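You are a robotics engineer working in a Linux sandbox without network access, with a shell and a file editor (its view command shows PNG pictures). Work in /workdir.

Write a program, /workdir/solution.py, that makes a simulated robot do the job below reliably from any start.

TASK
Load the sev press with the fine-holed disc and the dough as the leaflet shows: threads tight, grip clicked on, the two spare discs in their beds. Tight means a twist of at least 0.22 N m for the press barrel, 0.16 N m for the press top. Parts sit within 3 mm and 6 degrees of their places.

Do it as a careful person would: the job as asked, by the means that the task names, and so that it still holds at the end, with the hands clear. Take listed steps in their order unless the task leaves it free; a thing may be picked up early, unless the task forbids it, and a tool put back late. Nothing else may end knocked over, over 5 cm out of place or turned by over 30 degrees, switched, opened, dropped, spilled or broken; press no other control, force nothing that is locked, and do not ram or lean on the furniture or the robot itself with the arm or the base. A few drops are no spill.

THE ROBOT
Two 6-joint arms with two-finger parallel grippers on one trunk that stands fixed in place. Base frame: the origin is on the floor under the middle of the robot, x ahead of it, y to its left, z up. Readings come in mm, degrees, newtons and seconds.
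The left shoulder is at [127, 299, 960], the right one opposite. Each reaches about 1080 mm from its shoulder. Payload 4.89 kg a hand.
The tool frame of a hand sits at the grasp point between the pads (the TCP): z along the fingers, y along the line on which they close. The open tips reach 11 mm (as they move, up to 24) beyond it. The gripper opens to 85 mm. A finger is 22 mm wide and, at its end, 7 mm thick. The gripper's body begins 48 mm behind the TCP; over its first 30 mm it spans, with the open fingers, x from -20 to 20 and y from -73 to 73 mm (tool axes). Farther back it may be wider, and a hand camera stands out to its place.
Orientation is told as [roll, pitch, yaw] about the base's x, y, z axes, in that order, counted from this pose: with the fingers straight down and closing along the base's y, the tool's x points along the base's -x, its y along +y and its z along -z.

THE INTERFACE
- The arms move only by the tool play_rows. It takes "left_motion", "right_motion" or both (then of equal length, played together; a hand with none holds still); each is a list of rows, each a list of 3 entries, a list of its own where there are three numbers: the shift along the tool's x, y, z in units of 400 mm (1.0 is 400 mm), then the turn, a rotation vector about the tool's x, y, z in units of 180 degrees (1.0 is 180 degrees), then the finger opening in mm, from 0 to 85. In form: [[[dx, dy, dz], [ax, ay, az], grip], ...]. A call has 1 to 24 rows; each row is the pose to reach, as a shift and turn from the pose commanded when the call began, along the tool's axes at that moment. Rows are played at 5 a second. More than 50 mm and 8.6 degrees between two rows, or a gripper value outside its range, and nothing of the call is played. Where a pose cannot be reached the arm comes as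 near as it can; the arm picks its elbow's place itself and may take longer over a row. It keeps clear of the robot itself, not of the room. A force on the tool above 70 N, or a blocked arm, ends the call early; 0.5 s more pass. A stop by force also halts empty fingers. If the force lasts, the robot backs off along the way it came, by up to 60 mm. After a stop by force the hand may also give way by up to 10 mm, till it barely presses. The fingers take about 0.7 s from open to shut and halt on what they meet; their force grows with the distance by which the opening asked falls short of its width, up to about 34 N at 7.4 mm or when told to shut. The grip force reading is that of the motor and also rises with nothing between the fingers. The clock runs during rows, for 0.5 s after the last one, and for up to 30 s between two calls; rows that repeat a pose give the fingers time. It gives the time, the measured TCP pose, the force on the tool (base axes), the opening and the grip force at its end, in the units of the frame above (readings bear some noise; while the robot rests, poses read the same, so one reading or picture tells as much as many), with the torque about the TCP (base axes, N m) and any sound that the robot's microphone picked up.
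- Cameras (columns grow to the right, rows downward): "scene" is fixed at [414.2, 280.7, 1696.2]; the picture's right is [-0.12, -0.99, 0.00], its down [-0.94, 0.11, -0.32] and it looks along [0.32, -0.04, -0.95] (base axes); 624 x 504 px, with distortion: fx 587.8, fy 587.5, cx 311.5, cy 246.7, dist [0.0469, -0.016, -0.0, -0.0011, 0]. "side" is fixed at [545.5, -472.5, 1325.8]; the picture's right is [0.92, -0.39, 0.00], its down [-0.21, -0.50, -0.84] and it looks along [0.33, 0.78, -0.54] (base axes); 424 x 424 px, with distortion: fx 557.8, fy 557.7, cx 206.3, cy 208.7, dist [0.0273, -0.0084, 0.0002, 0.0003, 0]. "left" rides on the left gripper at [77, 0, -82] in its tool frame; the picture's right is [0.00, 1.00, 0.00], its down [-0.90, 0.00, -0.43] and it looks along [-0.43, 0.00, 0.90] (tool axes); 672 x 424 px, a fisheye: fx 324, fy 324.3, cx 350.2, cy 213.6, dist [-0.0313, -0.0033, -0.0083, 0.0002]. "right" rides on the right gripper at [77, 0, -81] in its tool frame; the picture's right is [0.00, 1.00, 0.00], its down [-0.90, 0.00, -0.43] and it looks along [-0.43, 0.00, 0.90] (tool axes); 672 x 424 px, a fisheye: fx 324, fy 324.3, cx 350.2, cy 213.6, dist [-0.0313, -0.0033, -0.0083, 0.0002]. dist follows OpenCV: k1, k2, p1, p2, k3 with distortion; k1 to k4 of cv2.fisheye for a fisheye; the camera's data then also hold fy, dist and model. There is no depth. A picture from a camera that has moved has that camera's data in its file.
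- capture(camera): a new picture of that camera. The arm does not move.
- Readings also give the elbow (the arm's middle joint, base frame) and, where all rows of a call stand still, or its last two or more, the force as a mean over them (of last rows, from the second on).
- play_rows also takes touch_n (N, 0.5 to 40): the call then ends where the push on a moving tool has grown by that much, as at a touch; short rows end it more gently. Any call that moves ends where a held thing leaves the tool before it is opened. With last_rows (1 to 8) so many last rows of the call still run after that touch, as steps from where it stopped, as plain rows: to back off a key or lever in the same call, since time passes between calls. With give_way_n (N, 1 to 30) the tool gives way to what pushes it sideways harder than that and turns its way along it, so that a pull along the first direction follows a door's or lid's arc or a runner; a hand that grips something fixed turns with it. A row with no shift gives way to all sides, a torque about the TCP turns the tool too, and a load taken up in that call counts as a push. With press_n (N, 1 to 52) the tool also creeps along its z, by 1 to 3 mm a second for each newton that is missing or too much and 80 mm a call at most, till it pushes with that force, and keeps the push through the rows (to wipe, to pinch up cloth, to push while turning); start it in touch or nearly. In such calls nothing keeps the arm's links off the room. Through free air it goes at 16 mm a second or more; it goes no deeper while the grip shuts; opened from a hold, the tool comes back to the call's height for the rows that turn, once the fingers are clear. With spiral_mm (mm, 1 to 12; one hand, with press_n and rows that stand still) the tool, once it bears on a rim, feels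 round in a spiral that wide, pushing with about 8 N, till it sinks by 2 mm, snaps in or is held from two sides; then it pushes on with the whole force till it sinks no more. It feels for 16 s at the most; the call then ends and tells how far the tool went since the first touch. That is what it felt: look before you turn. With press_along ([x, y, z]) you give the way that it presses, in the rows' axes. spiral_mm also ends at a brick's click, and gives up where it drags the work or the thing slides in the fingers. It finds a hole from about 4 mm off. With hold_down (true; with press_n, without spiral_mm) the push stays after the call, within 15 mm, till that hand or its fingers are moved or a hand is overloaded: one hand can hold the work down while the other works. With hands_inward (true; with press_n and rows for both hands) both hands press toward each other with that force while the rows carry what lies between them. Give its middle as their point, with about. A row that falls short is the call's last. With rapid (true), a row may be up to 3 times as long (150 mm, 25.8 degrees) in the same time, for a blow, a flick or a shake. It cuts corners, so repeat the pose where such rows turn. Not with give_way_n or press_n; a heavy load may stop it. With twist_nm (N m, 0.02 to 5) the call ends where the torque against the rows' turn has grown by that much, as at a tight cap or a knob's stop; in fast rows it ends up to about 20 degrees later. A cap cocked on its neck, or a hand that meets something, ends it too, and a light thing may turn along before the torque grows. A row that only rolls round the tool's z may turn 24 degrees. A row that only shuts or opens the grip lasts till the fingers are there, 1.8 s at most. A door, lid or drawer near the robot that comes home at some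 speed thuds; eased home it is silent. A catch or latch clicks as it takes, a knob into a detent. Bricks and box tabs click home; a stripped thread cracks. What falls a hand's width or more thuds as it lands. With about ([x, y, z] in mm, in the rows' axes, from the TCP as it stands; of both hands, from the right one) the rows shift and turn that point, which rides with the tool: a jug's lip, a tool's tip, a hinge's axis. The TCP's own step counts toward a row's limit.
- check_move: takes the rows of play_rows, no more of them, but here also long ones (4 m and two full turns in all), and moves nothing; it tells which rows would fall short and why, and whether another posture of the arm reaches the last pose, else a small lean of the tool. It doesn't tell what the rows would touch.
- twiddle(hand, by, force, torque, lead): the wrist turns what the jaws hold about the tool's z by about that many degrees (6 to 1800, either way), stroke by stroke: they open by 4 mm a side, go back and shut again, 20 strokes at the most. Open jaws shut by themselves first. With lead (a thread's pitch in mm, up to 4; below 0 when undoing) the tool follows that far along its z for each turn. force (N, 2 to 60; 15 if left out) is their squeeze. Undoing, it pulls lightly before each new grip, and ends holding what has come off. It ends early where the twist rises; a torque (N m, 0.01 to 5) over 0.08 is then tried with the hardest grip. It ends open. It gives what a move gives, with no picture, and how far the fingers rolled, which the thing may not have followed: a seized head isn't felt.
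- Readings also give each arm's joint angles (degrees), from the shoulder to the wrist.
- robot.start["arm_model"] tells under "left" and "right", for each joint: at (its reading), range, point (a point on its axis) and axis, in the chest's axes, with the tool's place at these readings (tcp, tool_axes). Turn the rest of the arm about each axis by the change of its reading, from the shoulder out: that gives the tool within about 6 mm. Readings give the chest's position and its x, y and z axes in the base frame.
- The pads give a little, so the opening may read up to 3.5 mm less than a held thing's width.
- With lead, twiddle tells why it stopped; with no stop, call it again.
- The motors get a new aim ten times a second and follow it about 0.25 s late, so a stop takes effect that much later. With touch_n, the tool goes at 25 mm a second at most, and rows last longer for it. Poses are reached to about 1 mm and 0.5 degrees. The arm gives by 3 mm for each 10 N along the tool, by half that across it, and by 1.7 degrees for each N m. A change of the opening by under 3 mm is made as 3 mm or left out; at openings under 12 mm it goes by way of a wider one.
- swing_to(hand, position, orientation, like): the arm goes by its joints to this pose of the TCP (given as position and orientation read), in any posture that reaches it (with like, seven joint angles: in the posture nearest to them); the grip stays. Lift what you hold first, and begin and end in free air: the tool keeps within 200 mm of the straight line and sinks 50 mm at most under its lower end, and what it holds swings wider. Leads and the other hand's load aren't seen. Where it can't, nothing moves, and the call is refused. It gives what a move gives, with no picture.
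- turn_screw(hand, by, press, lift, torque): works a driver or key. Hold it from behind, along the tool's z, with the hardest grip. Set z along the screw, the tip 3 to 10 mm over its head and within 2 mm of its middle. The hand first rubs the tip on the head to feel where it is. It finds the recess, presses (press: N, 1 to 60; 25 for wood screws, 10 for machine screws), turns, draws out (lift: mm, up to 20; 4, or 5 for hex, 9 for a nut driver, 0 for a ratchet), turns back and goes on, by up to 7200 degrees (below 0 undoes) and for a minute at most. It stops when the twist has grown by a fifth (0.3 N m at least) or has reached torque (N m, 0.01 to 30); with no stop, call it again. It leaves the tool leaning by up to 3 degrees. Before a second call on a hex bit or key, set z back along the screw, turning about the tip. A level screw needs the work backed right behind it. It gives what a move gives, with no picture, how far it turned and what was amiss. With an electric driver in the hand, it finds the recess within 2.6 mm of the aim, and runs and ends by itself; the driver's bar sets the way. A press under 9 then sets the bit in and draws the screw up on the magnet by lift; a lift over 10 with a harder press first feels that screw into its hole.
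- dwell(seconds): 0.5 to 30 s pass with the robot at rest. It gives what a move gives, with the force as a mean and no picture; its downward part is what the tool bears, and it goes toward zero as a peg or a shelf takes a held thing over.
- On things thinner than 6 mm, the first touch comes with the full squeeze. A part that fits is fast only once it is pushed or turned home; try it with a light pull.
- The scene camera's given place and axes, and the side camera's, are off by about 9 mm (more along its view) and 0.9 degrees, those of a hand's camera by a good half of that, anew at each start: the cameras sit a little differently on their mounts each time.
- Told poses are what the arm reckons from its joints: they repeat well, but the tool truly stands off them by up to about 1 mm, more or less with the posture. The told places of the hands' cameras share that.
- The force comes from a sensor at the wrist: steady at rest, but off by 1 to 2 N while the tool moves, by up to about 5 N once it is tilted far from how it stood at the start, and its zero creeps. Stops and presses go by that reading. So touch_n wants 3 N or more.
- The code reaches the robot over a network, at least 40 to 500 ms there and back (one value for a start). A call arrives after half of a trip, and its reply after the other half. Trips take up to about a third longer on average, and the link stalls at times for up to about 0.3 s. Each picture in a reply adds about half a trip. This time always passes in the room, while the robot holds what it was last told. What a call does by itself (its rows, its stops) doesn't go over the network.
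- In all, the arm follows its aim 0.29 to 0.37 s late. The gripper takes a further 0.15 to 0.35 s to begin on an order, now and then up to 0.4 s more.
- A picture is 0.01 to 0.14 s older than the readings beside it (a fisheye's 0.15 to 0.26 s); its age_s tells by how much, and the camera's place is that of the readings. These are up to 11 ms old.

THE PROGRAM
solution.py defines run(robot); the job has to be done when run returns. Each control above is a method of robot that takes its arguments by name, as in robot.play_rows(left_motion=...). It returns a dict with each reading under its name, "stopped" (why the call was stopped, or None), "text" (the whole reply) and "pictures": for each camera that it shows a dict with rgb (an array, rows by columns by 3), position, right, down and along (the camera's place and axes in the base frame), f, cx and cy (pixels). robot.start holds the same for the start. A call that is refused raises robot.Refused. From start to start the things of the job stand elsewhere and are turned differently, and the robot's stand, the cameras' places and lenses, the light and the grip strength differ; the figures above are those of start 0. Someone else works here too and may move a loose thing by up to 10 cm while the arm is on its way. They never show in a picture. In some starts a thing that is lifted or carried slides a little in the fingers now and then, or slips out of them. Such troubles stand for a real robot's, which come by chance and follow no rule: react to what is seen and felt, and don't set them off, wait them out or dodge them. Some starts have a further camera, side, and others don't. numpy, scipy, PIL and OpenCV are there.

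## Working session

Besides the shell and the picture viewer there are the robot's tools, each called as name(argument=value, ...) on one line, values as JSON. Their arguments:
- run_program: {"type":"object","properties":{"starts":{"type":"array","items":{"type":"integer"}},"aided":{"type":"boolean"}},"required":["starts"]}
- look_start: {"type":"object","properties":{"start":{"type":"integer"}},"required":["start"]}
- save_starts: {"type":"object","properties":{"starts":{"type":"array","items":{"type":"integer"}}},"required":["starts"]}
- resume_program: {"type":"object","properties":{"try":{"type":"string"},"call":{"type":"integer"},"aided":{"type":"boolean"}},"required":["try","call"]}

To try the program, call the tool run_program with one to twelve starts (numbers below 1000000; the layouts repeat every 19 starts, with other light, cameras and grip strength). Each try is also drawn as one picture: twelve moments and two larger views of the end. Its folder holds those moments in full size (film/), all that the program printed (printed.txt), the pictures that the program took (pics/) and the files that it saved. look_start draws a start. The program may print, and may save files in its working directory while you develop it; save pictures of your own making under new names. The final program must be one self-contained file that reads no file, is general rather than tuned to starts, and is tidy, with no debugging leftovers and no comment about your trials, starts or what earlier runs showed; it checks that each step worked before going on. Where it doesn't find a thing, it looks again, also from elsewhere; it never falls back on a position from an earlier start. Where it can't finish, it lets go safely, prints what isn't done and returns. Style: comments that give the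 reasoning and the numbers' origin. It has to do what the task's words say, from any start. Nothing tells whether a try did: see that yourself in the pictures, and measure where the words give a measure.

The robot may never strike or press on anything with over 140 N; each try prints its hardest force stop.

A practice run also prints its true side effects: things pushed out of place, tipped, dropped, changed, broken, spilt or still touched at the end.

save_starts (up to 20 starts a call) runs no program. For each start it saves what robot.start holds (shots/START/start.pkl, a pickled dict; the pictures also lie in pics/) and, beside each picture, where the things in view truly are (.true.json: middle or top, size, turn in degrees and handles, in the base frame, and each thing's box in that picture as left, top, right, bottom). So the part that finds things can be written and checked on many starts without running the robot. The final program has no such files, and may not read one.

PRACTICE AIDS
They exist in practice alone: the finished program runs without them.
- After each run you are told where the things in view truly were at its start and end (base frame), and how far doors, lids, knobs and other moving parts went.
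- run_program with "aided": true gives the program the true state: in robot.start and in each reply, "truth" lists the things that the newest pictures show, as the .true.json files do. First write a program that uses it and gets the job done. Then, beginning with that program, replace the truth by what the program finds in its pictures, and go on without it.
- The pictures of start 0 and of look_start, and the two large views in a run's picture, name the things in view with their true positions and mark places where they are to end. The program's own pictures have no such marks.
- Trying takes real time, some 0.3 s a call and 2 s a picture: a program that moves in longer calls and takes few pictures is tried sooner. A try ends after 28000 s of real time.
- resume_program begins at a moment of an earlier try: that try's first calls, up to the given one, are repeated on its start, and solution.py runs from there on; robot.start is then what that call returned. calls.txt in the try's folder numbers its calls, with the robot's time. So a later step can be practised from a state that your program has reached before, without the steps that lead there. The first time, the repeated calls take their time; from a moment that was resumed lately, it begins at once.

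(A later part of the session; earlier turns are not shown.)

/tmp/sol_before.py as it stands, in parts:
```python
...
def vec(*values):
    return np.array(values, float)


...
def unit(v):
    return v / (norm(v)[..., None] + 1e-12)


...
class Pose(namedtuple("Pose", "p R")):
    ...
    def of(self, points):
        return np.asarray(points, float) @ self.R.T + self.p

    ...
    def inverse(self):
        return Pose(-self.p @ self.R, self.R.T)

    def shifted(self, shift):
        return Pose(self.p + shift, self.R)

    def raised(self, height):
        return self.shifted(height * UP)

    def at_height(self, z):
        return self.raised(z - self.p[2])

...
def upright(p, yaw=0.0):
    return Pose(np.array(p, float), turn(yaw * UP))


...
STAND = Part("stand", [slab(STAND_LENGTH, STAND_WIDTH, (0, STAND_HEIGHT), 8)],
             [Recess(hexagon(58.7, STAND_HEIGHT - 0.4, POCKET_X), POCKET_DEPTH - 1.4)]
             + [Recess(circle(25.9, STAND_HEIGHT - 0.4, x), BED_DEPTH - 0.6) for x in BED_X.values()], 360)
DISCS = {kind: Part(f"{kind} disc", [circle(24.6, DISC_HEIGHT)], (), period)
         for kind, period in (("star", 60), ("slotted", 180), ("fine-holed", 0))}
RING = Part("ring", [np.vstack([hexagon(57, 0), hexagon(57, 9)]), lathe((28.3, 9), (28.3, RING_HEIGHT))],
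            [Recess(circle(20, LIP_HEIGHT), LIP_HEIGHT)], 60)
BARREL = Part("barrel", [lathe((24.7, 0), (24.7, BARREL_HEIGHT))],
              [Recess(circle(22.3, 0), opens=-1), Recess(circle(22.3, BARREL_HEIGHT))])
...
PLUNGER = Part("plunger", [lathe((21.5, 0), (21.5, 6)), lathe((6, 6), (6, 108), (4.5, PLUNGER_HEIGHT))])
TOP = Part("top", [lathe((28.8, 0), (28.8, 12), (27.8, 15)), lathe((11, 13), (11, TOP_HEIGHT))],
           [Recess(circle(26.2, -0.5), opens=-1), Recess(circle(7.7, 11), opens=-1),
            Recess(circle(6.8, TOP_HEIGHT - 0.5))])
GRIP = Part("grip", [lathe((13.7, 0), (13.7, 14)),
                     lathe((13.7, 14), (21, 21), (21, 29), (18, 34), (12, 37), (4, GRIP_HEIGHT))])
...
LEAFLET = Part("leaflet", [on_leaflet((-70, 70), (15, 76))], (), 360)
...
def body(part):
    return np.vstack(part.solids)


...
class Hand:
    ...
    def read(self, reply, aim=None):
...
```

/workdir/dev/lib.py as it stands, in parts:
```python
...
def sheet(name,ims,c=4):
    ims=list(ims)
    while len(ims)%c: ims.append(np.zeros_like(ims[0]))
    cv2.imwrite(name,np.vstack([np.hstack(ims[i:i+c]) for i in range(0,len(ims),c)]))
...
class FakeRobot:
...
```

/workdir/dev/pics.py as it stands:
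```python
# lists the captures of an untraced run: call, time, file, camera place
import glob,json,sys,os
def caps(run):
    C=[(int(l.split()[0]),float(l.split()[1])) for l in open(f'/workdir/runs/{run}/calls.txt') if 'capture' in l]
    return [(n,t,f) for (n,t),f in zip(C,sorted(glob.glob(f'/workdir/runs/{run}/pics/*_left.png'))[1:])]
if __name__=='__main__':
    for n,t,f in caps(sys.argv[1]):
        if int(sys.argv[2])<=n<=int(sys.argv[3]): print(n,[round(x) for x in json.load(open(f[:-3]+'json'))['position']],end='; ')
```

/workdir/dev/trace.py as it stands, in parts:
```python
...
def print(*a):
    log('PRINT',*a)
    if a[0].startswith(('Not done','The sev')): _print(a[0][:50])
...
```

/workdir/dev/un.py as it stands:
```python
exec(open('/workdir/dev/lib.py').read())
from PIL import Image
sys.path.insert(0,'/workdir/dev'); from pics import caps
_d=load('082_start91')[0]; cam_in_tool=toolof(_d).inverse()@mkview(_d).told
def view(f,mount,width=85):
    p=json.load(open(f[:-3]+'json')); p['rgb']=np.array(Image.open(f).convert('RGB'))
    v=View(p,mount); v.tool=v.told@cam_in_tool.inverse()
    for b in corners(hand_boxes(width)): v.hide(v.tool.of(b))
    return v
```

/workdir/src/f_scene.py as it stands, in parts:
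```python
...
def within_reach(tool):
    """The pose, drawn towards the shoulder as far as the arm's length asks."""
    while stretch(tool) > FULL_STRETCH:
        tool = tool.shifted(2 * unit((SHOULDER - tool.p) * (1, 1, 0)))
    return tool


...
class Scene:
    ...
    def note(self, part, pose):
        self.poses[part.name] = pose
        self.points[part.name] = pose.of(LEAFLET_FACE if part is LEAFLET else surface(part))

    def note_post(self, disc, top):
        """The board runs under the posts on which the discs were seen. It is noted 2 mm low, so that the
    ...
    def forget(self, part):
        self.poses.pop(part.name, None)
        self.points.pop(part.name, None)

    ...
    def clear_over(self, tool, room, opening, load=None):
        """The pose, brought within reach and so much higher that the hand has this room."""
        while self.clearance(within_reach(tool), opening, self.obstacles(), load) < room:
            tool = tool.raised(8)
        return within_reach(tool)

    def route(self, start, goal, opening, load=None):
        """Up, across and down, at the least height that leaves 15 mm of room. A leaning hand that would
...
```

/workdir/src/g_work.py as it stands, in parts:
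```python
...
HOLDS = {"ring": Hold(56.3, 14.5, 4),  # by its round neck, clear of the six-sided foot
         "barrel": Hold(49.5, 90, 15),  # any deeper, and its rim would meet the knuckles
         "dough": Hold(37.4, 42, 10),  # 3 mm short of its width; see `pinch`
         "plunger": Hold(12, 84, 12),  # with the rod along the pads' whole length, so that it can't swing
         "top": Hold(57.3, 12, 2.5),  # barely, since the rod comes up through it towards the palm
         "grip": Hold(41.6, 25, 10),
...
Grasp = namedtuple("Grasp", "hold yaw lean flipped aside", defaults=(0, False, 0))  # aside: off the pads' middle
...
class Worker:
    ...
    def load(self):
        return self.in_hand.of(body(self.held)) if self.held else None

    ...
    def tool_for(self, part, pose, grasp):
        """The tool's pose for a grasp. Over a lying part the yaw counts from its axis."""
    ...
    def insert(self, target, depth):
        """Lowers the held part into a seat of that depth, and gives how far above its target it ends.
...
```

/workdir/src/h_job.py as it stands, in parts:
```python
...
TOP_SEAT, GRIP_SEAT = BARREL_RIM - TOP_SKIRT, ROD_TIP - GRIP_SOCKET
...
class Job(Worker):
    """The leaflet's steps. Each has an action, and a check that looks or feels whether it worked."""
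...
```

run_program(starts=[172,174,175,176,177,178,179,180,181,182,183,184])

```text
start 172: the program ran to its end; ended at 1017 s after 469 calls; force stops 0; side effects: none; picture: runs/103_start172/film.png
truly, at the start (base frame, mm): sev press stand middle [831.0, 295.0, 754.0], turned -91.0 degrees; six-sided ring middle [684.0, 351.0, 749.0], turned -124.0 degrees; fine-holed disc middle [694.0, 161.0, 761.0], turned -90.0 degrees; potato dough roll middle [763.0, 103.0, 770.0], turned 13.0 degrees; plunger middle [928.0, 373.0, 795.0], turned -52.0 degrees; star disc middle [694.0, 83.0, 761.0], turned -90.0 degrees; slotted disc middle [694.0, 239.0, 761.0], turned -90.0 degrees; press barrel middle [788.0, 496.0, 765.0], turned -9.0 degrees; press top middle [896.0, 483.0, 753.0], turned 111.0 degrees; wooden palm grip middle [615.0, 108.0, 759.0], turned 126.0 degrees; folded blue t-shirt middle [825.0, -128.0, 771.0], turned -89.0 degrees; disc board middle [694.0, 161.0, 750.0], turned -90.0 degrees; folded blue t-shirt middle [823.0, -125.0, 750.0], turned -91.0 degrees
truly, at the end (base frame, mm): sev press stand middle [831.0, 296.0, 754.0], turned -91.0 degrees; six-sided ring middle [832.0, 357.0, 770.0], turned -155.0 degrees; fine-holed disc middle [832.0, 357.0, 766.0], turned 4.0 degrees; potato dough roll middle [832.0, 357.0, 797.0], turned 16.0 degrees; plunger middle [832.0, 356.0, 882.0], turned -47.0 degrees; star disc middle [830.0, 288.0, 765.0], turned -91.0 degrees; slotted disc middle [829.0, 227.0, 765.0], turned -91.0 degrees; press barrel middle [832.0, 357.0, 820.0], turned -148.0 degrees; press top middle [832.0, 357.0, 874.0], turned 115.0 degrees; wooden palm grip middle [832.0, 356.0, 943.0], turned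 134.0 degrees; disc board middle [694.0, 161.0, 750.0], turned -90.0 degrees
The sev press is loaded.

start 174: the program ran to its end; ended at 896 s after 433 calls; force stops 0; side effects: none; picture: runs/103_start174/film.png
truly, at the start (base frame, mm): sev press stand middle [834.0, 268.0, 754.0], turned 123.0 degrees; six-sided ring middle [661.0, 347.0, 749.0], turned -37.0 degrees; fine-holed disc middle [692.0, 185.0, 761.0], turned -90.0 degrees; potato dough roll middle [622.0, 165.0, 770.0], turned 66.0 degrees; plunger middle [909.0, 440.0, 795.0], turned 72.0 degrees; star disc middle [692.0, 107.0, 761.0], turned -90.0 degrees; slotted disc middle [692.0, 263.0, 761.0], turned -90.0 degrees; press barrel middle [716.0, 479.0, 765.0], turned -107.0 degrees; press top middle [836.0, 464.0, 753.0], turned -92.0 degrees; wooden palm grip middle [739.0, -2.0, 759.0], turned 75.0 degrees; folded blue t-shirt middle [825.0, -178.0, 771.0], turned -89.0 degrees; folded blue t-shirt middle [823.0, -175.0, 750.0], turned -91.0 degrees; disc board middle [692.0, 185.0, 750.0], turned -90.0 degrees; steel saucer middle [857.0, 50.0, 745.0], turned 180.0 degrees
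truly, at the end (base frame, mm): sev press stand middle [834.0, 268.0, 754.0], turned 123.0 degrees; six-sided ring middle [867.0, 217.0, 770.0], turned -61.0 degrees; fine-holed disc middle [866.0, 217.0, 766.0], turned -92.0 degrees; potato dough roll middle [867.0, 217.0, 797.0], turned 76.0 degrees; plunger middle [866.0, 218.0, 882.0], turned 72.0 degrees; star disc middle [830.0, 275.0, 765.0], turned -178.0 degrees; slotted disc middle [796.0, 327.0, 765.0], turned -57.0 degrees; press barrel middle [867.0, 217.0, 820.0], turned 168.0 degrees; press top middle [867.0, 217.0, 874.0], turned -94.0 degrees; wooden palm grip middle [866.0, 218.0, 943.0], turned 80.0 degrees; disc board middle [692.0, 185.0, 750.0], turned -90.0 degrees
The sev press is loaded.

start 175: the program ran to its end; ended at 928 s after 451 calls; force stops 0; side effects: none; picture: runs/103_start175/film.png
truly, at the start (base frame, mm): sev press stand middle [853.0, 237.0, 754.0], turned -120.0 degrees; six-sided ring middle [649.0, 323.0, 749.0], turned 63.0 degrees; fine-holed disc middle [672.0, 158.0, 761.0], turned -74.0 degrees; potato dough roll middle [930.0, 70.0, 770.0], turned -12.0 degrees; plunger middle [942.0, 477.0, 795.0], turned -158.0 degrees; star disc middle [694.0, 83.0, 761.0], turned -74.0 degrees; slotted disc middle [651.0, 233.0, 761.0], turned -74.0 degrees; press barrel middle [647.0, 455.0, 765.0], turned -133.0 degrees; press top middle [763.0, 449.0, 753.0], turned 0.0 degrees; wooden palm grip middle [744.0, -22.0, 759.0], turned 95.0 degrees; disc board middle [672.0, 158.0, 750.0], turned -74.0 degrees; folded blue t-shirt middle [825.0, -178.0, 771.0], turned -89.0 degrees; folded blue t-shirt middle [823.0, -175.0, 750.0], turned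 -91.0 degrees; steel saucer middle [857.0, 50.0, 745.0], turned 180.0 degrees
truly, at the end (base frame, mm): sev press stand middle [853.0, 237.0, 754.0], turned -120.0 degrees; six-sided ring middle [884.0, 290.0, 770.0], turned 56.0 degrees; fine-holed disc middle [884.0, 289.0, 766.0], turned -6.0 degrees; plunger middle [883.0, 290.0, 882.0], turned -162.0 degrees; star disc middle [849.0, 230.0, 765.0], turned 0.0 degrees; slotted disc middle [818.0, 178.0, 765.0], turned -117.0 degrees; press barrel middle [884.0, 290.0, 820.0], turned -13.0 degrees; press top middle [884.0, 290.0, 874.0], turned -3.0 degrees; wooden palm grip middle [883.0, 290.0, 943.0], turned 167.0 degrees; disc board middle [672.0, 158.0, 750.0], turned -74.0 degrees
The sev press is loaded.

start 176: the program ran to its end; ended at 902 s after 412 calls; force stops 0; side effects: none; picture: runs/103_start176/film.png
truly, at the start (base frame, mm): sev press stand middle [864.0, 233.0, 754.0], turned -100.0 degrees; six-sided ring middle [727.0, 374.0, 749.0], turned -38.0 degrees; fine-holed disc middle [750.0, 190.0, 761.0], turned -90.0 degrees; potato dough roll middle [972.0, 155.0, 770.0], turned 102.0 degrees; plunger middle [925.0, 431.0, 795.0], turned 21.0 degrees; star disc middle [749.0, 112.0, 761.0], turned -90.0 degrees; slotted disc middle [750.0, 268.0, 761.0], turned -90.0 degrees; press barrel middle [723.0, 462.0, 792.0], turned 166.0 degrees; press top middle [820.0, 403.0, 753.0], turned 97.0 degrees; wooden palm grip middle [812.0, 41.0, 759.0], turned -86.0 degrees; disc board middle [750.0, 190.0, 750.0], turned -90.0 degrees
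truly, at the end (base frame, mm): sev press stand middle [864.0, 233.0, 754.0], turned -100.0 degrees; six-sided ring middle [875.0, 293.0, 770.0], turned -104.0 degrees; fine-holed disc middle [875.0, 293.0, 766.0], turned -94.0 degrees; potato dough roll middle [874.0, 295.0, 797.0], turned 95.0 degrees; plunger middle [876.0, 294.0, 882.0], turned 18.0 degrees; star disc middle [862.0, 226.0, 765.0], turned -100.0 degrees; slotted disc middle [851.0, 165.0, 765.0], turned -100.0 degrees; press barrel middle [875.0, 293.0, 820.0], turned 153.0 degrees; press top middle [875.0, 293.0, 874.0], turned 114.0 degrees; wooden palm grip middle [876.0, 294.0, 943.0], turned -86.0 degrees; disc board middle [750.0, 190.0, 750.0], turned -90.0 degrees
The sev press is loaded.

start 177: the program ran to its end; ended at 1084 s after 498 calls; force stops 0; side effects: none; picture: runs/103_start177/film.png
truly, at the start (base frame, mm): sev press stand middle [869.0, 241.0, 754.0], turned -80.0 degrees; six-sided ring middle [672.0, 367.0, 749.0], turned -24.0 degrees; fine-holed disc middle [715.0, 207.0, 761.0], turned -81.0 degrees; potato dough roll middle [754.0, 4.0, 770.0], turned -106.0 degrees; plunger middle [930.0, 456.0, 795.0], turned 13.0 degrees; star disc middle [728.0, 130.0, 761.0], turned -81.0 degrees; slotted disc middle [703.0, 284.0, 761.0], turned -81.0 degrees; press barrel middle [655.0, 460.0, 765.0], turned 173.0 degrees; press top middle [812.0, 439.0, 753.0], turned -141.0 degrees; wooden palm grip middle [683.0, 13.0, 759.0], turned -83.0 degrees; disc board middle [715.0, 207.0, 750.0], turned -81.0 degrees; steel saucer middle [857.0, 50.0, 745.0], turned 180.0 degrees; folded blue t-shirt middle [825.0, -178.0, 771.0], turned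 -89.0 degrees; folded blue t-shirt middle [823.0, -175.0, 750.0], turned -91.0 degrees
truly, at the end (base frame, mm): sev press stand middle [869.0, 241.0, 754.0], turned -81.0 degrees; six-sided ring middle [859.0, 301.0, 770.0], turned -85.0 degrees; fine-holed disc middle [859.0, 301.0, 766.0], turned -82.0 degrees; potato dough roll middle [859.0, 300.0, 797.0], turned -63.0 degrees; plunger middle [860.0, 301.0, 882.0], turned 8.0 degrees; star disc middle [870.0, 233.0, 765.0], turned -80.0 degrees; slotted disc middle [880.0, 172.0, 765.0], turned -78.0 degrees; press barrel middle [859.0, 301.0, 820.0], turned -14.0 degrees; press top middle [859.0, 301.0, 874.0], turned -145.0 degrees; wooden palm grip middle [860.0, 301.0, 943.0], turned -83.0 degrees; disc board middle [715.0, 207.0, 750.0], turned -81.0 degrees
dough into the barrel: the jaws did not get hold of the dough
dough into the barrel: the dough is not in its place
The sev press is loaded.

start 178: the program ran to its end; ended at 1892 s after 781 calls; force stops 0; side effects: sev knob on the floor; picture: runs/103_start178/film.png
truly, at the start (base frame, mm): sev press stand middle [894.0, 318.0, 754.0], turned 93.0 degrees; six-sided ring middle [741.0, 500.0, 749.0], turned 25.0 degrees; fine-holed disc middle [698.0, 235.0, 761.0], turned -87.0 degrees; potato dough roll middle [625.0, 247.0, 770.0], turned -2.0 degrees; plunger middle [901.0, 485.0, 795.0], turned 129.0 degrees; star disc middle [702.0, 157.0, 761.0], turned -87.0 degrees; slotted disc middle [694.0, 313.0, 761.0], turned -87.0 degrees; press barrel middle [622.0, 520.0, 765.0], turned -98.0 degrees; press top middle [715.0, 402.0, 753.0], turned -132.0 degrees; wooden palm grip middle [674.0, 68.0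, 759.0], turned -28.0 degrees; folded blue t-shirt middle [825.0, -128.0, 771.0], turned -89.0 degrees; folded blue t-shirt middle [823.0, -125.0, 750.0], turned -91.0 degrees
truly, at the end (base frame, mm): sev press stand middle [895.0, 318.0, 754.0], turned 93.0 degrees; six-sided ring middle [897.0, 257.0, 770.0], turned 29.0 degrees; fine-holed disc middle [898.0, 257.0, 766.0], turned -93.0 degrees; potato dough roll middle [898.0, 257.0, 797.0], turned -1.0 degrees; plunger middle [897.0, 258.0, 881.0], turned 119.0 degrees; star disc middle [895.0, 325.0, 765.0], turned 33.0 degrees; slotted disc middle [891.0, 387.0, 765.0], turned 92.0 degrees; press barrel middle [897.0, 257.0, 820.0], turned -22.0 degrees; press top middle [897.0, 257.0, 874.0], turned -164.0 degrees; wooden palm grip middle [611.0, 66.0, 19.0], turned -145.0 degrees; disc board middle [698.0, 235.0, 750.0], turned -87.0 degrees
grip onto the rod: the hand did not arrive (stopped in row 5 (left hand): the held thing left the tool; the commanded pose is now the measured one)
grip onto the rod: the grip is not in its place
grip onto the rod: the grip is not to be seen
grip onto the rod: the grip is not in its place
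grip onto the rod: the grip is not to be seen
grip onto the rod: the grip is not in its place
grip onto the rod: the grip is not to be seen
grip onto the rod: the grip is not in its place
grip onto the rod: the grip is not to be seen
grip onto the rod: the grip is not in its place
grip onto the rod: the grip is not to be seen
grip onto the rod: the grip is not in its place
grip onto the rod: the grip is not to be seen
grip onto the rod: the grip is not in its place
grip onto the rod: the grip is not to be seen
grip onto the rod: the grip is not in its place
Not done: grip onto the rod; grip clicked on; stand back in its place

start 179: the program ran to its end; ended at 1212 s after 561 calls; force stops 0; side effects: none; picture: runs/103_start179/film.png
truly, at the start (base frame, mm): sev press stand middle [812.0, 225.0, 754.0], turned -100.0 degrees; six-sided ring middle [716.0, 443.0, 749.0], turned 10.0 degrees; fine-holed disc middle [689.0, 213.0, 761.0], turned -80.0 degrees; potato dough roll middle [756.0, 44.0, 770.0], turned 19.0 degrees; plunger middle [917.0, 410.0, 795.0], turned 60.0 degrees; star disc middle [702.0, 137.0, 761.0], turned -80.0 degrees; slotted disc middle [675.0, 290.0, 761.0], turned -80.0 degrees; press barrel middle [930.0, 260.0, 765.0], turned 70.0 degrees; press top middle [810.0, 409.0, 753.0], turned -175.0 degrees; wooden palm grip middle [658.0, -7.0, 759.0], turned -165.0 degrees; folded blue t-shirt middle [825.0, -178.0, 771.0], turned -89.0 degrees; disc board middle [689.0, 213.0, 750.0], turned -80.0 degrees; folded blue t-shirt middle [823.0, -175.0, 750.0], turned -91.0 degrees; steel saucer middle [857.0, 50.0, 745.0], turned 180.0 degrees
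truly, at the end (base frame, mm): sev press stand middle [813.0, 225.0, 754.0], turned -100.0 degrees; six-sided ring middle [824.0, 285.0, 770.0], turned 16.0 degrees; fine-holed disc middle [824.0, 285.0, 766.0], turned -6.0 degrees; potato dough roll middle [826.0, 284.0, 797.0], turned 17.0 degrees; plunger middle [824.0, 284.0, 882.0], turned 57.0 degrees; star disc middle [811.0, 218.0, 765.0], turned -100.0 degrees; slotted disc middle [800.0, 157.0, 765.0], turned -98.0 degrees; press barrel middle [824.0, 285.0, 820.0], turned 25.0 degrees; press top middle [824.0, 285.0, 874.0], turned -167.0 degrees; wooden palm grip middle [824.0, 284.0, 943.0], turned -165.0 degrees; disc board middle [689.0, 213.0, 750.0], turned -80.0 degrees
barrel into the ring: the hand did not arrive (None)
barrel into the ring: the barrel is not in its place
barrel into the ring: the hand did not arrive (stopped in row 6 (left hand): the held thing left the tool; the commanded pose is now the measured one)
barrel into the ring: the barrel is not in its place
The sev press is loaded.

start 180: the program ran to its end; ended at 1157 s after 487 calls; force stops 0; side effects: none; picture: runs/103_start180/film.png
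truly, at the start (base frame, mm): sev press stand middle [808.0, 229.0, 754.0], turned -94.0 degrees; six-sided ring middle [679.0, 382.0, 749.0], turned -121.0 degrees; fine-holed disc middle [686.0, 145.0, 761.0], turned -101.0 degrees; potato dough roll middle [773.0, 42.0, 770.0], turned -80.0 degrees; plunger middle [896.0, 430.0, 795.0], turned 162.0 degrees; star disc middle [672.0, 69.0, 761.0], turned -101.0 degrees; slotted disc middle [701.0, 222.0, 761.0], turned -101.0 degrees; press barrel middle [701.0, 482.0, 765.0], turned 166.0 degrees; press top middle [814.0, 424.0, 753.0], turned -80.0 degrees; wooden palm grip middle [907.0, 251.0, 759.0], turned -104.0 degrees; disc board middle [686.0, 145.0, 750.0], turned -101.0 degrees; folded blue t-shirt middle [825.0, -178.0, 771.0], turned -89.0 degrees; folded blue t-shirt middle [823.0, -175.0, 750.0], turned -91.0 degrees; steel saucer middle [857.0, 50.0, 745.0], turned 180.0 degrees
truly, at the end (base frame, mm): sev press stand middle [808.0, 229.0, 754.0], turned -94.0 degrees; six-sided ring middle [812.0, 290.0, 770.0], turned -158.0 degrees; fine-holed disc middle [812.0, 290.0, 766.0], turned 180.0 degrees; potato dough roll middle [811.0, 291.0, 797.0], turned -70.0 degrees; plunger middle [813.0, 290.0, 882.0], turned 165.0 degrees; star disc middle [807.0, 222.0, 765.0], turned -154.0 degrees; slotted disc middle [803.0, 159.0, 765.0], turned -94.0 degrees; press barrel middle [812.0, 290.0, 820.0], turned -76.0 degrees; press top middle [812.0, 290.0, 874.0], turned -78.0 degrees; wooden palm grip middle [813.0, 290.0, 943.0], turned -96.0 degrees; disc board middle [686.0, 145.0, 750.0], turned -101.0 degrees
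grip onto the rod: the grip is not where it was
grip onto the rod: the grip is not in its place
The sev press is loaded.

start 181: the program ran to its end; ended at 1024 s after 470 calls; force stops 0; side effects: none; picture: runs/103_start181/film.png
truly, at the start (base frame, mm): sev press stand middle [824.0, 243.0, 754.0], turned 90.0 degrees; six-sided ring middle [672.0, 350.0, 749.0], turned 179.0 degrees; fine-holed disc middle [720.0, 199.0, 761.0], turned -86.0 degrees; potato dough roll middle [633.0, 247.0, 770.0], turned 113.0 degrees; plunger middle [861.0, 408.0, 795.0], turned -59.0 degrees; star disc middle [725.0, 121.0, 761.0], turned -86.0 degrees; slotted disc middle [714.0, 277.0, 761.0], turned -86.0 degrees; press barrel middle [756.0, 449.0, 765.0], turned -26.0 degrees; press top middle [648.0, 437.0, 753.0], turned 88.0 degrees; wooden palm grip middle [683.0, 18.0, 759.0], turned -40.0 degrees; folded blue t-shirt middle [825.0, -178.0, 771.0], turned -89.0 degrees; folded blue t-shirt middle [823.0, -175.0, 750.0], turned -91.0 degrees; steel saucer middle [857.0, 50.0, 745.0], turned 180.0 degrees; disc board middle [720.0, 199.0, 750.0], turned -86.0 degrees
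truly, at the end (base frame, mm): sev press stand middle [825.0, 243.0, 754.0], turned 90.0 degrees; six-sided ring middle [825.0, 182.0, 770.0], turned -154.0 degrees; fine-holed disc middle [824.0, 181.0, 766.0], turned -100.0 degrees; potato dough roll middle [824.0, 183.0, 797.0], turned 91.0 degrees; plunger middle [826.0, 181.0, 882.0], turned -69.0 degrees; star disc middle [824.0, 249.0, 765.0], turned -90.0 degrees; slotted disc middle [825.0, 311.0, 765.0], turned -90.0 degrees; press barrel middle [825.0, 182.0, 820.0], turned -163.0 degrees; press top middle [825.0, 182.0, 874.0], turned 78.0 degrees; wooden palm grip middle [826.0, 181.0, 943.0], turned -49.0 degrees; disc board middle [720.0, 199.0, 750.0], turned -86.0 degrees
The sev press is loaded.

start 182: the program ran to its end; ended at 1087 s after 531 calls; force stops 0; side effects: none; picture: runs/103_start182/film.png
truly, at the start (base frame, mm): sev press stand middle [899.0, 276.0, 754.0], turned -127.0 degrees; six-sided ring middle [745.0, 351.0, 749.0], turned -93.0 degrees; fine-holed disc middle [723.0, 180.0, 761.0], turned -98.0 degrees; potato dough roll middle [808.0, 19.0, 770.0], turned -14.0 degrees; plunger middle [921.0, 452.0, 795.0], turned 167.0 degrees; star disc middle [712.0, 103.0, 761.0], turned -98.0 degrees; slotted disc middle [734.0, 257.0, 761.0], turned -98.0 degrees; press barrel middle [691.0, 444.0, 765.0], turned -51.0 degrees; press top middle [797.0, 451.0, 753.0], turned 145.0 degrees; wooden palm grip middle [815.0, 91.0, 759.0], turned 34.0 degrees; disc board middle [723.0, 180.0, 750.0], turned -98.0 degrees
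truly, at the end (base frame, mm): sev press stand middle [901.0, 279.0, 754.0], turned -124.0 degrees; six-sided ring middle [935.0, 330.0, 770.0], turned -68.0 degrees; fine-holed disc middle [935.0, 329.0, 766.0], turned 174.0 degrees; potato dough roll middle [936.0, 330.0, 797.0], turned -74.0 degrees; plunger middle [935.0, 330.0, 882.0], turned 158.0 degrees; star disc middle [897.0, 274.0, 765.0], turned 176.0 degrees; slotted disc middle [863.0, 223.0, 765.0], turned -127.0 degrees; press barrel middle [935.0, 330.0, 820.0], turned 38.0 degrees; press top middle [935.0, 330.0, 874.0], turned 137.0 degrees; wooden palm grip middle [935.0, 330.0, 943.0], turned 30.0 degrees; disc board middle [723.0, 180.0, 750.0], turned -98.0 degrees
The sev press is loaded.

start 183: the program ran to its end; ended at 1216 s after 546 calls; force stops 0; side effects: none; picture: runs/103_start183/film.png
truly, at the start (base frame, mm): sev press stand middle [881.0, 284.0, 754.0], turned -93.0 degrees; six-sided ring middle [660.0, 389.0, 749.0], turned -175.0 degrees; fine-holed disc middle [769.0, 309.0, 761.0], turned -92.0 degrees; potato dough roll middle [654.0, 197.0, 770.0], turned -146.0 degrees; plunger middle [626.0, 513.0, 795.0], turned 137.0 degrees; star disc middle [767.0, 231.0, 761.0], turned -92.0 degrees; slotted disc middle [771.0, 387.0, 761.0], turned -92.0 degrees; press barrel middle [720.0, 542.0, 765.0], turned -74.0 degrees; press top middle [875.0, 471.0, 753.0], turned 93.0 degrees; wooden palm grip middle [673.0, 65.0, 759.0], turned 84.0 degrees; folded blue t-shirt middle [825.0, -128.0, 771.0], turned -89.0 degrees; folded blue t-shirt middle [823.0, -125.0, 750.0], turned -91.0 degrees
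truly, at the end (base frame, mm): sev press stand middle [881.0, 283.0, 754.0], turned -92.0 degrees; six-sided ring middle [883.0, 344.0, 770.0], turned -155.0 degrees; fine-holed disc middle [883.0, 344.0, 766.0], turned -162.0 degrees; potato dough roll middle [883.0, 345.0, 797.0], turned -136.0 degrees; plunger middle [883.0, 344.0, 882.0], turned 146.0 degrees; star disc middle [881.0, 275.0, 765.0], turned -32.0 degrees; slotted disc middle [879.0, 214.0, 765.0], turned -92.0 degrees; press barrel middle [883.0, 344.0, 820.0], turned -113.0 degrees; press top middle [883.0, 344.0, 874.0], turned 101.0 degrees; wooden palm grip middle [883.0, 344.0, 943.0], turned 93.0 degrees; disc board middle [769.0, 309.0, 750.0], turned -92.0 degrees
The sev press is loaded.

start 184: the program ran to its end; ended at 1503 s after 750 calls; force stops 0; side effects: none; picture: runs/103_start184/film.png
truly, at the start (base frame, mm): sev press stand middle [830.0, 294.0, 754.0], turned -78.0 degrees; six-sided ring middle [642.0, 391.0, 749.0], turned 160.0 degrees; fine-holed disc middle [684.0, 176.0, 761.0], turned -98.0 degrees; potato dough roll middle [927.0, 101.0, 770.0], turned -9.0 degrees; plunger middle [922.0, 481.0, 795.0], turned 155.0 degrees; star disc middle [673.0, 98.0, 761.0], turned -98.0 degrees; slotted disc middle [694.0, 253.0, 761.0], turned -98.0 degrees; press barrel middle [735.0, 486.0, 792.0], turned -163.0 degrees; press top middle [833.0, 496.0, 753.0], turned -142.0 degrees; wooden palm grip middle [766.0, 136.0, 759.0], turned 78.0 degrees; disc board middle [684.0, 176.0, 750.0], turned -98.0 degrees; folded blue t-shirt middle [825.0, -128.0, 771.0], turned -89.0 degrees; folded blue t-shirt middle [823.0, -125.0, 750.0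], turned -91.0 degrees; steel saucer middle [857.0, 100.0, 745.0], turned 180.0 degrees
truly, at the end (base frame, mm): sev press stand middle [830.0, 295.0, 754.0], turned -78.0 degrees; six-sided ring middle [817.0, 355.0, 770.0], turned 98.0 degrees; fine-holed disc middle [818.0, 355.0, 766.0], turned -180.0 degrees; potato dough roll middle [817.0, 353.0, 797.0], turned 3.0 degrees; plunger middle [818.0, 355.0, 882.0], turned 154.0 degrees; star disc middle [832.0, 288.0, 765.0], turned 163.0 degrees; slotted disc middle [845.0, 228.0, 765.0], turned -78.0 degrees; press barrel middle [817.0, 355.0, 820.0], turned -175.0 degrees; press top middle [817.0, 355.0, 874.0], turned -142.0 degrees; wooden palm grip middle [818.0, 355.0, 943.0], turned 81.0 degrees; disc board middle [684.0, 176.0, 750.0], turned -98.0 degrees
ring into the stand: the hand did not arrive (stopped in row 5 (left hand): the held thing left the tool; the commanded pose is now the measured one)
ring into the stand: the ring is not in its place
ring into the stand: the hand did not arrive (stopped in row 9 (left hand): the held thing left the tool; the commanded pose is now the measured one)
ring into the stand: the ring is not in its place
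barrel into the ring: the barrel does not go in
barrel into the ring: the barrel is not in its place
barrel into the ring: the barrel is not where it was
barrel into the ring: the barrel is not in its place
barrel into the ring: the barrel does not go in
barrel into the ring: the barrel is not in its place
The sev press is loaded.
```

```bash
cd /workdir
python3 - <<'E'
import sys,json; sys.path.insert(0,'/workdir/dev')
from pics import caps
for n,t,f in caps('103_start178'):
    if n>340 and n<520: print(n,t,[round(x) for x in json.load(open(f[:-3]+'json'))['position']],end='; ')
E
ls runs/103_start178 runs/103_start178/film
```

```text
382 890.1 [858, 192, 1013]; 385 896.8 [859, 325, 1013]; 389 906.2 [596, 70, 903]; 400 928.3 [858, 324, 1088]; 403 935.1 [858, 192, 1088]; 406 940.8 [622, 400, 1121]; 409 946.6 [622, 99, 1121]; 412 951.7 [779, 130, 1107]; 415 957.2 [794, 401, 1114]; 419 970.5 [598, 69, 943]; 422 976.3 [662, 145, 942]; 426 985.1 [662, -6, 942]; 430 1003.0 [767, 498, 1134]; 433 1008.1 [754, 295, 1128]; 436 1015.4 [735, 35, 1129]; 439 1021.6 [732, 368, 1121]; 443 1034.5 [661, -7, 942]; 446 1040.2 [597, 69, 942]; 449 1046.0 [661, 145, 943]; 452 1060.7 [858, 325, 1088]; 455 1067.5 [858, 192, 1089]; 458 1073.2 [622, 399, 1121]; 461 1078.9 [622, 100, 1121]; 464 1083.9 [778, 130, 1107]; 467 1089.5 [794, 400, 1114]; 471 1101.5 [598, 69, 943]; 474 1107.2 [661, 145, 943]; 477 1114.8 [662, -6, 943]; 481 1131.2 [767, 497, 1134]; 484 1136.4 [754, 295, 1128]; 487 1143.6 [735, 35, 1128]; 490 1149.8 [733, 368, 1121]; 494 1161.9 [691, 80, 942]; 497 1167.5 [627, 155, 942]; 500 1173.3 [692, 232, 942]; 503 1184.5 [661, 145, 942]; 506 1190.3 [598, 70, 942]; 509 1196.1 [662, -6, 942]; 512 1210.2 [858, 191, 1089]; 515 1217.0 [858, 325, 1088]; 518 1222.7 [622, 400, 1121]; runs/103_start178:
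calls.txt
film
film.png
pics
printed.txt
solution.py

runs/103_start178/film:
00_0s.png
01_65s.png
02_118s.png
03_171s.png
04_268s.png
05_418s.png
06_647s.png
07_843s.png
08_1059s.png
09_1254s.png
10_1547s.png
11_1892s.png
```

View /workdir/runs/103_start178/film.png

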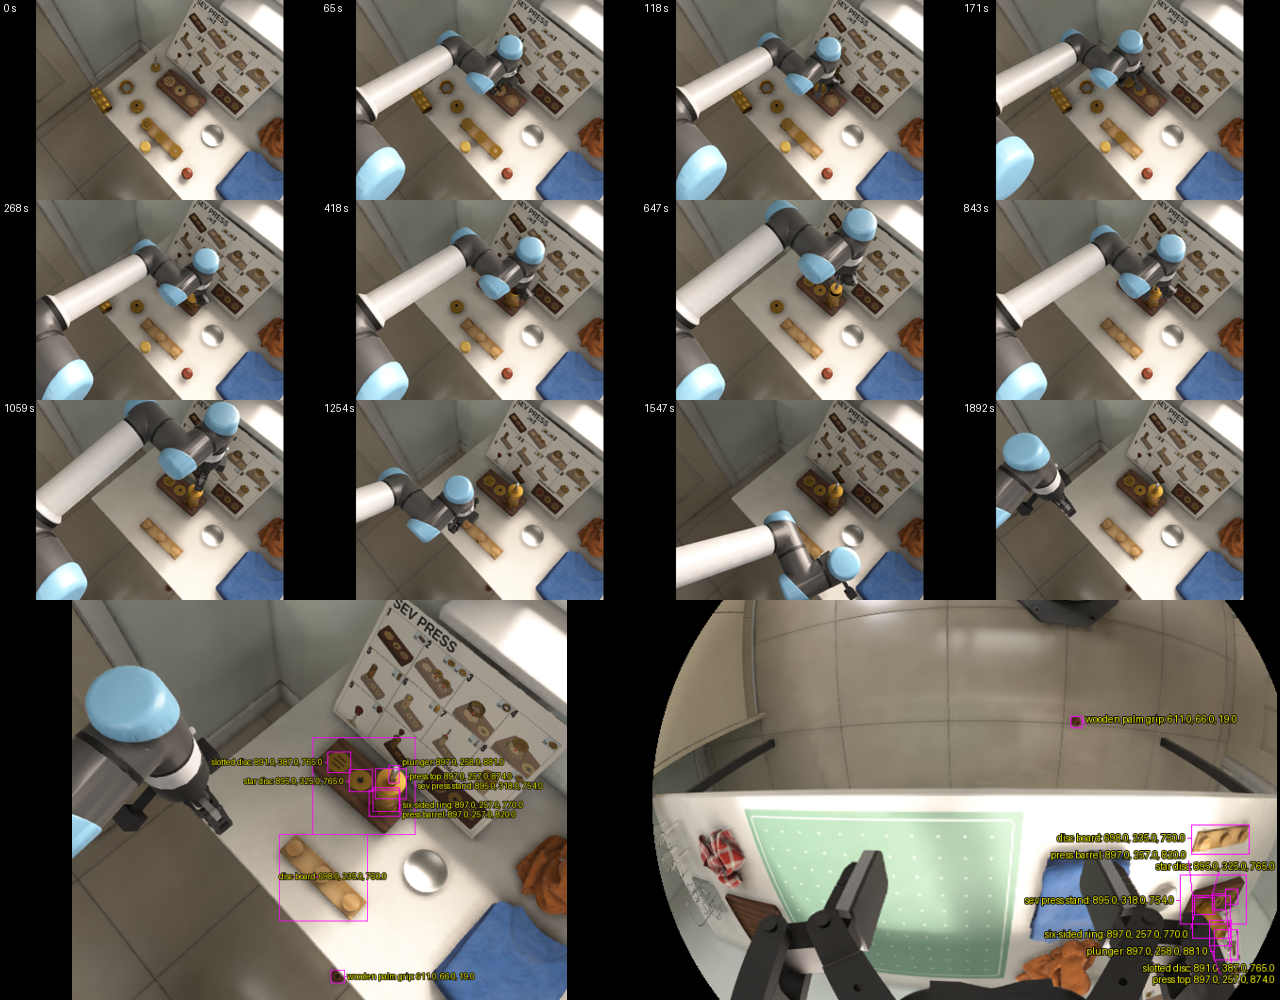

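View /workdir/runs/103_start175/film.png

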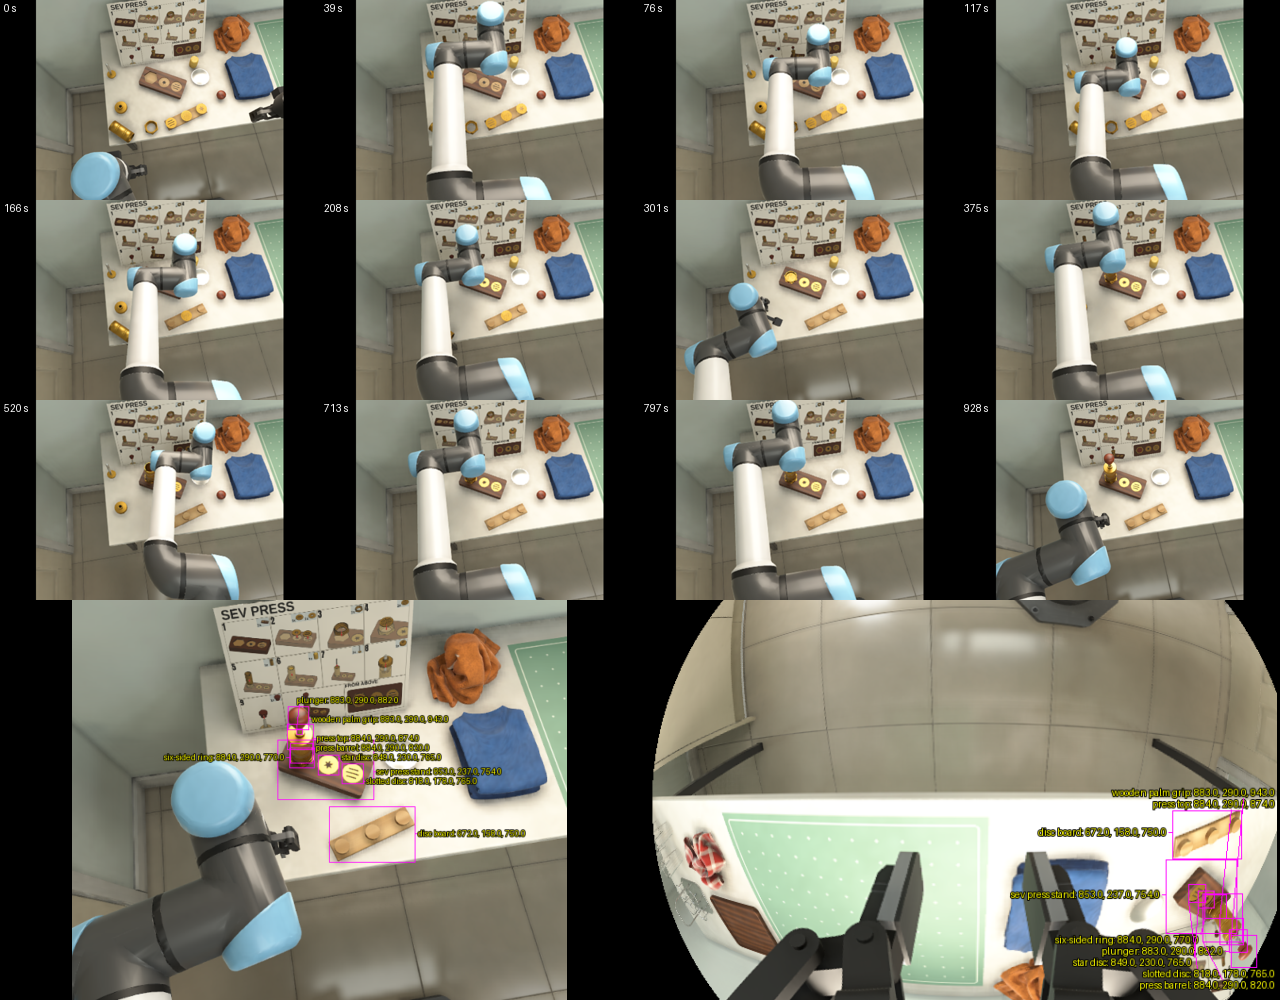

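```bash
cd /workdir && cat > tmp/q178.py <<'E'
exec(open('/workdir/dev/un.py').read())
D=load('100_start165')
J=Job(FakeRobot(D[0])); S=J.scene
S.note(STAND,upright((895,318,740),93))
for part,z in ((RING,761),(BARREL,767),(PLUNGER,827),(TOP,861)): S.note(part,upright((897,257,z)))
for d,p in zip(DISCS.values(),((702,157),(694,313),(698,235))): S.note_post(d,vec(*p,760))
S.note(LEAFLET,upright((1022,148,740),-90))
S.points['other things']=np.zeros((0,3))
pose=upright((674,68,740)); S.note(GRIP,pose)
g=Grasp(HOLDS['grip'],0,0); tool=J.tool_for(GRIP,pose,g); S.forget(GRIP)
inh=tool.inverse()@pose; load_=inh.of(body(GRIP))
start=tool.raised(12); goal=within_reach(upright((897,257,761+GRIP_SEAT+28.5))@inh.inverse())
way=(goal.p-start.p)*(1,1,0)
near=S.clear_over(goal.shifted(-110*unit(way)).at_height(start.p[2]+10),17,41.6,load_)
print(start.p,near.p,goal.p)
for p in S.route(start,near,41.6,load_): print(p.p, (p@inh).p[2]-740)
E
python3 tmp/q178.py; sed -n 389,400p runs/103_start178/calls.txt
python3 - <<'E'
import sys,json,cv2,numpy as np; sys.path.insert(0,'/workdir/dev')
from pics import caps
ims=[]
for n,t,f in caps('103_start175'):
    p=json.load(open(f[:-3]+'json'))['position']
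    if np.hypot(p[0]-884,p[1]-290)<12 and p[2]>960: print(n,p); ims.append(cv2.imread(f))
C={n:f for n,t,f in caps('103_start178')}
cv2.imwrite('/workdir/tmp/a.png',np.hstack(ims[:1]+[cv2.imread(C[389])[::-1,::-1]]))
E
```

```text
[674.    68.   789.34] [813.08 185.88 799.34] [897.   257.   990.14]
[674.    68.   804.34] 27.0
[674.    68.   819.34] 42.0
[674.    68.   819.34] 42.0
[693.87  84.84 819.34] 42.0
[713.74 101.68 819.34] 42.0
[733.61 118.52 819.34] 42.0
[753.48 135.36 819.34] 42.0
[773.35 152.2  819.34] 42.0
[793.22 169.04 819.34] 42.0
[813.08 185.88 819.34] 42.0
[813.08 185.88 819.34] 42.0
[813.08 185.88 809.34] 32.0
[813.08 185.88 799.34] 22.0
389 906.2 s capture
390 908.3 s play_rows
391 911.1 s play_rows
392 912.4 s play_rows
393 914.4 s play_rows
394 916.0 s play_rows
395 917.9 s play_rows
396 919.8 s play_rows
397 925.6 s play_rows
398 926.8 s play_rows
399 928.0 s play_rows
400 928.3 s capture
278 [883.5, 291.1, 997.0]
```

View /workdir/tmp/a.png

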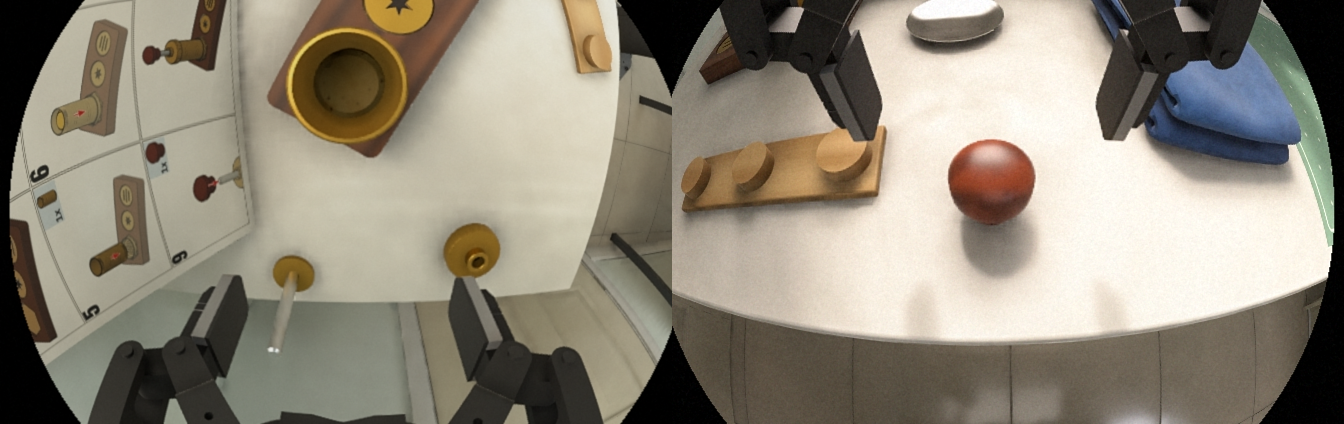

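```bash
cd /workdir && python3 - <<'E'
import sys,json; sys.path.insert(0,'/workdir/dev')
from pics import caps
for n,t,f in caps('103_start184'):
    if n>80 and n<560: print(n,[round(x) for x in json.load(open(f[:-3]+'json'))['position']],end='; ')
E
```

```text
86 [766, 227, 919]; 94 [766, 228, 895]; 97 [564, 393, 881]; 107 [778, 288, 905]; 110 [778, 421, 906]; 113 [622, 401, 1120]; 116 [622, 101, 1121]; 119 [780, 131, 1106]; 122 [795, 401, 1114]; 126 [561, 395, 923]; 129 [624, 470, 923]; 132 [625, 318, 922]; 135 [561, 394, 882]; 145 [779, 288, 906]; 148 [778, 421, 906]; 151 [622, 401, 1121]; 154 [623, 101, 1122]; 157 [779, 132, 1106]; 160 [795, 401, 1114]; 163 [635, 384, 923]; 166 [699, 309, 923]; 169 [699, 460, 922]; 172 [646, 347, 882]; 180 [743, 381, 900]; 186 [778, 422, 905]; 189 [778, 288, 905]; 192 [669, 100, 885]; 201 [740, 352, 903]; 213 [739, 355, 921]; 221 [695, 553, 971]; 224 [696, 420, 971]; 227 [772, 546, 889]; 235 [657, 487, 965]; 241 [772, 547, 865]; 247 [657, 487, 968]; 255 [740, 352, 976]; 260 [740, 352, 959]; 283 [741, 351, 954]; 316 [740, 353, 955]; 345 [746, 351, 957]; 348 [658, 486, 940]; 353 [777, 288, 1004]; 356 [777, 421, 1005]; 359 [658, 488, 968]; 362 [777, 422, 1004]; 365 [777, 288, 1004]; 368 [623, 401, 1121]; 371 [623, 101, 1122]; 374 [780, 131, 1108]; 377 [796, 401, 1114]; 380 [657, 488, 1027]; 383 [721, 564, 1026]; 386 [721, 412, 1026]; 389 [658, 488, 981]; 397 [740, 352, 974]; 403 [744, 353, 956]; 427 [744, 352, 955]; 456 [742, 354, 955]; 489 [746, 352, 957]; 492 [658, 487, 951]; 498 [777, 421, 1004]; 501 [777, 288, 1004]; 504 [657, 488, 980]; 512 [739, 352, 975]; 519 [778, 288, 1004]; 522 [778, 422, 1004]; 
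```

```bash
cd /workdir && cat > tmp/q184.py <<'E'
exec(open('/workdir/dev/un.py').read())
C={n:f for n,t,f in caps('103_start184')}
ims=[]
for n in (247,255,260,283,345,348,359,389,397,403,492,504,512):
    im=cv2.imread(C[n])[::-1,::-1][0:330,150:500].copy(); cv2.putText(im,str(n),(5,20),0,.7,(0,0,255),2); ims.append(im)
sheet('tmp/a.png',ims,5)
E
python3 tmp/q184.py
```

```text
(no output)
```

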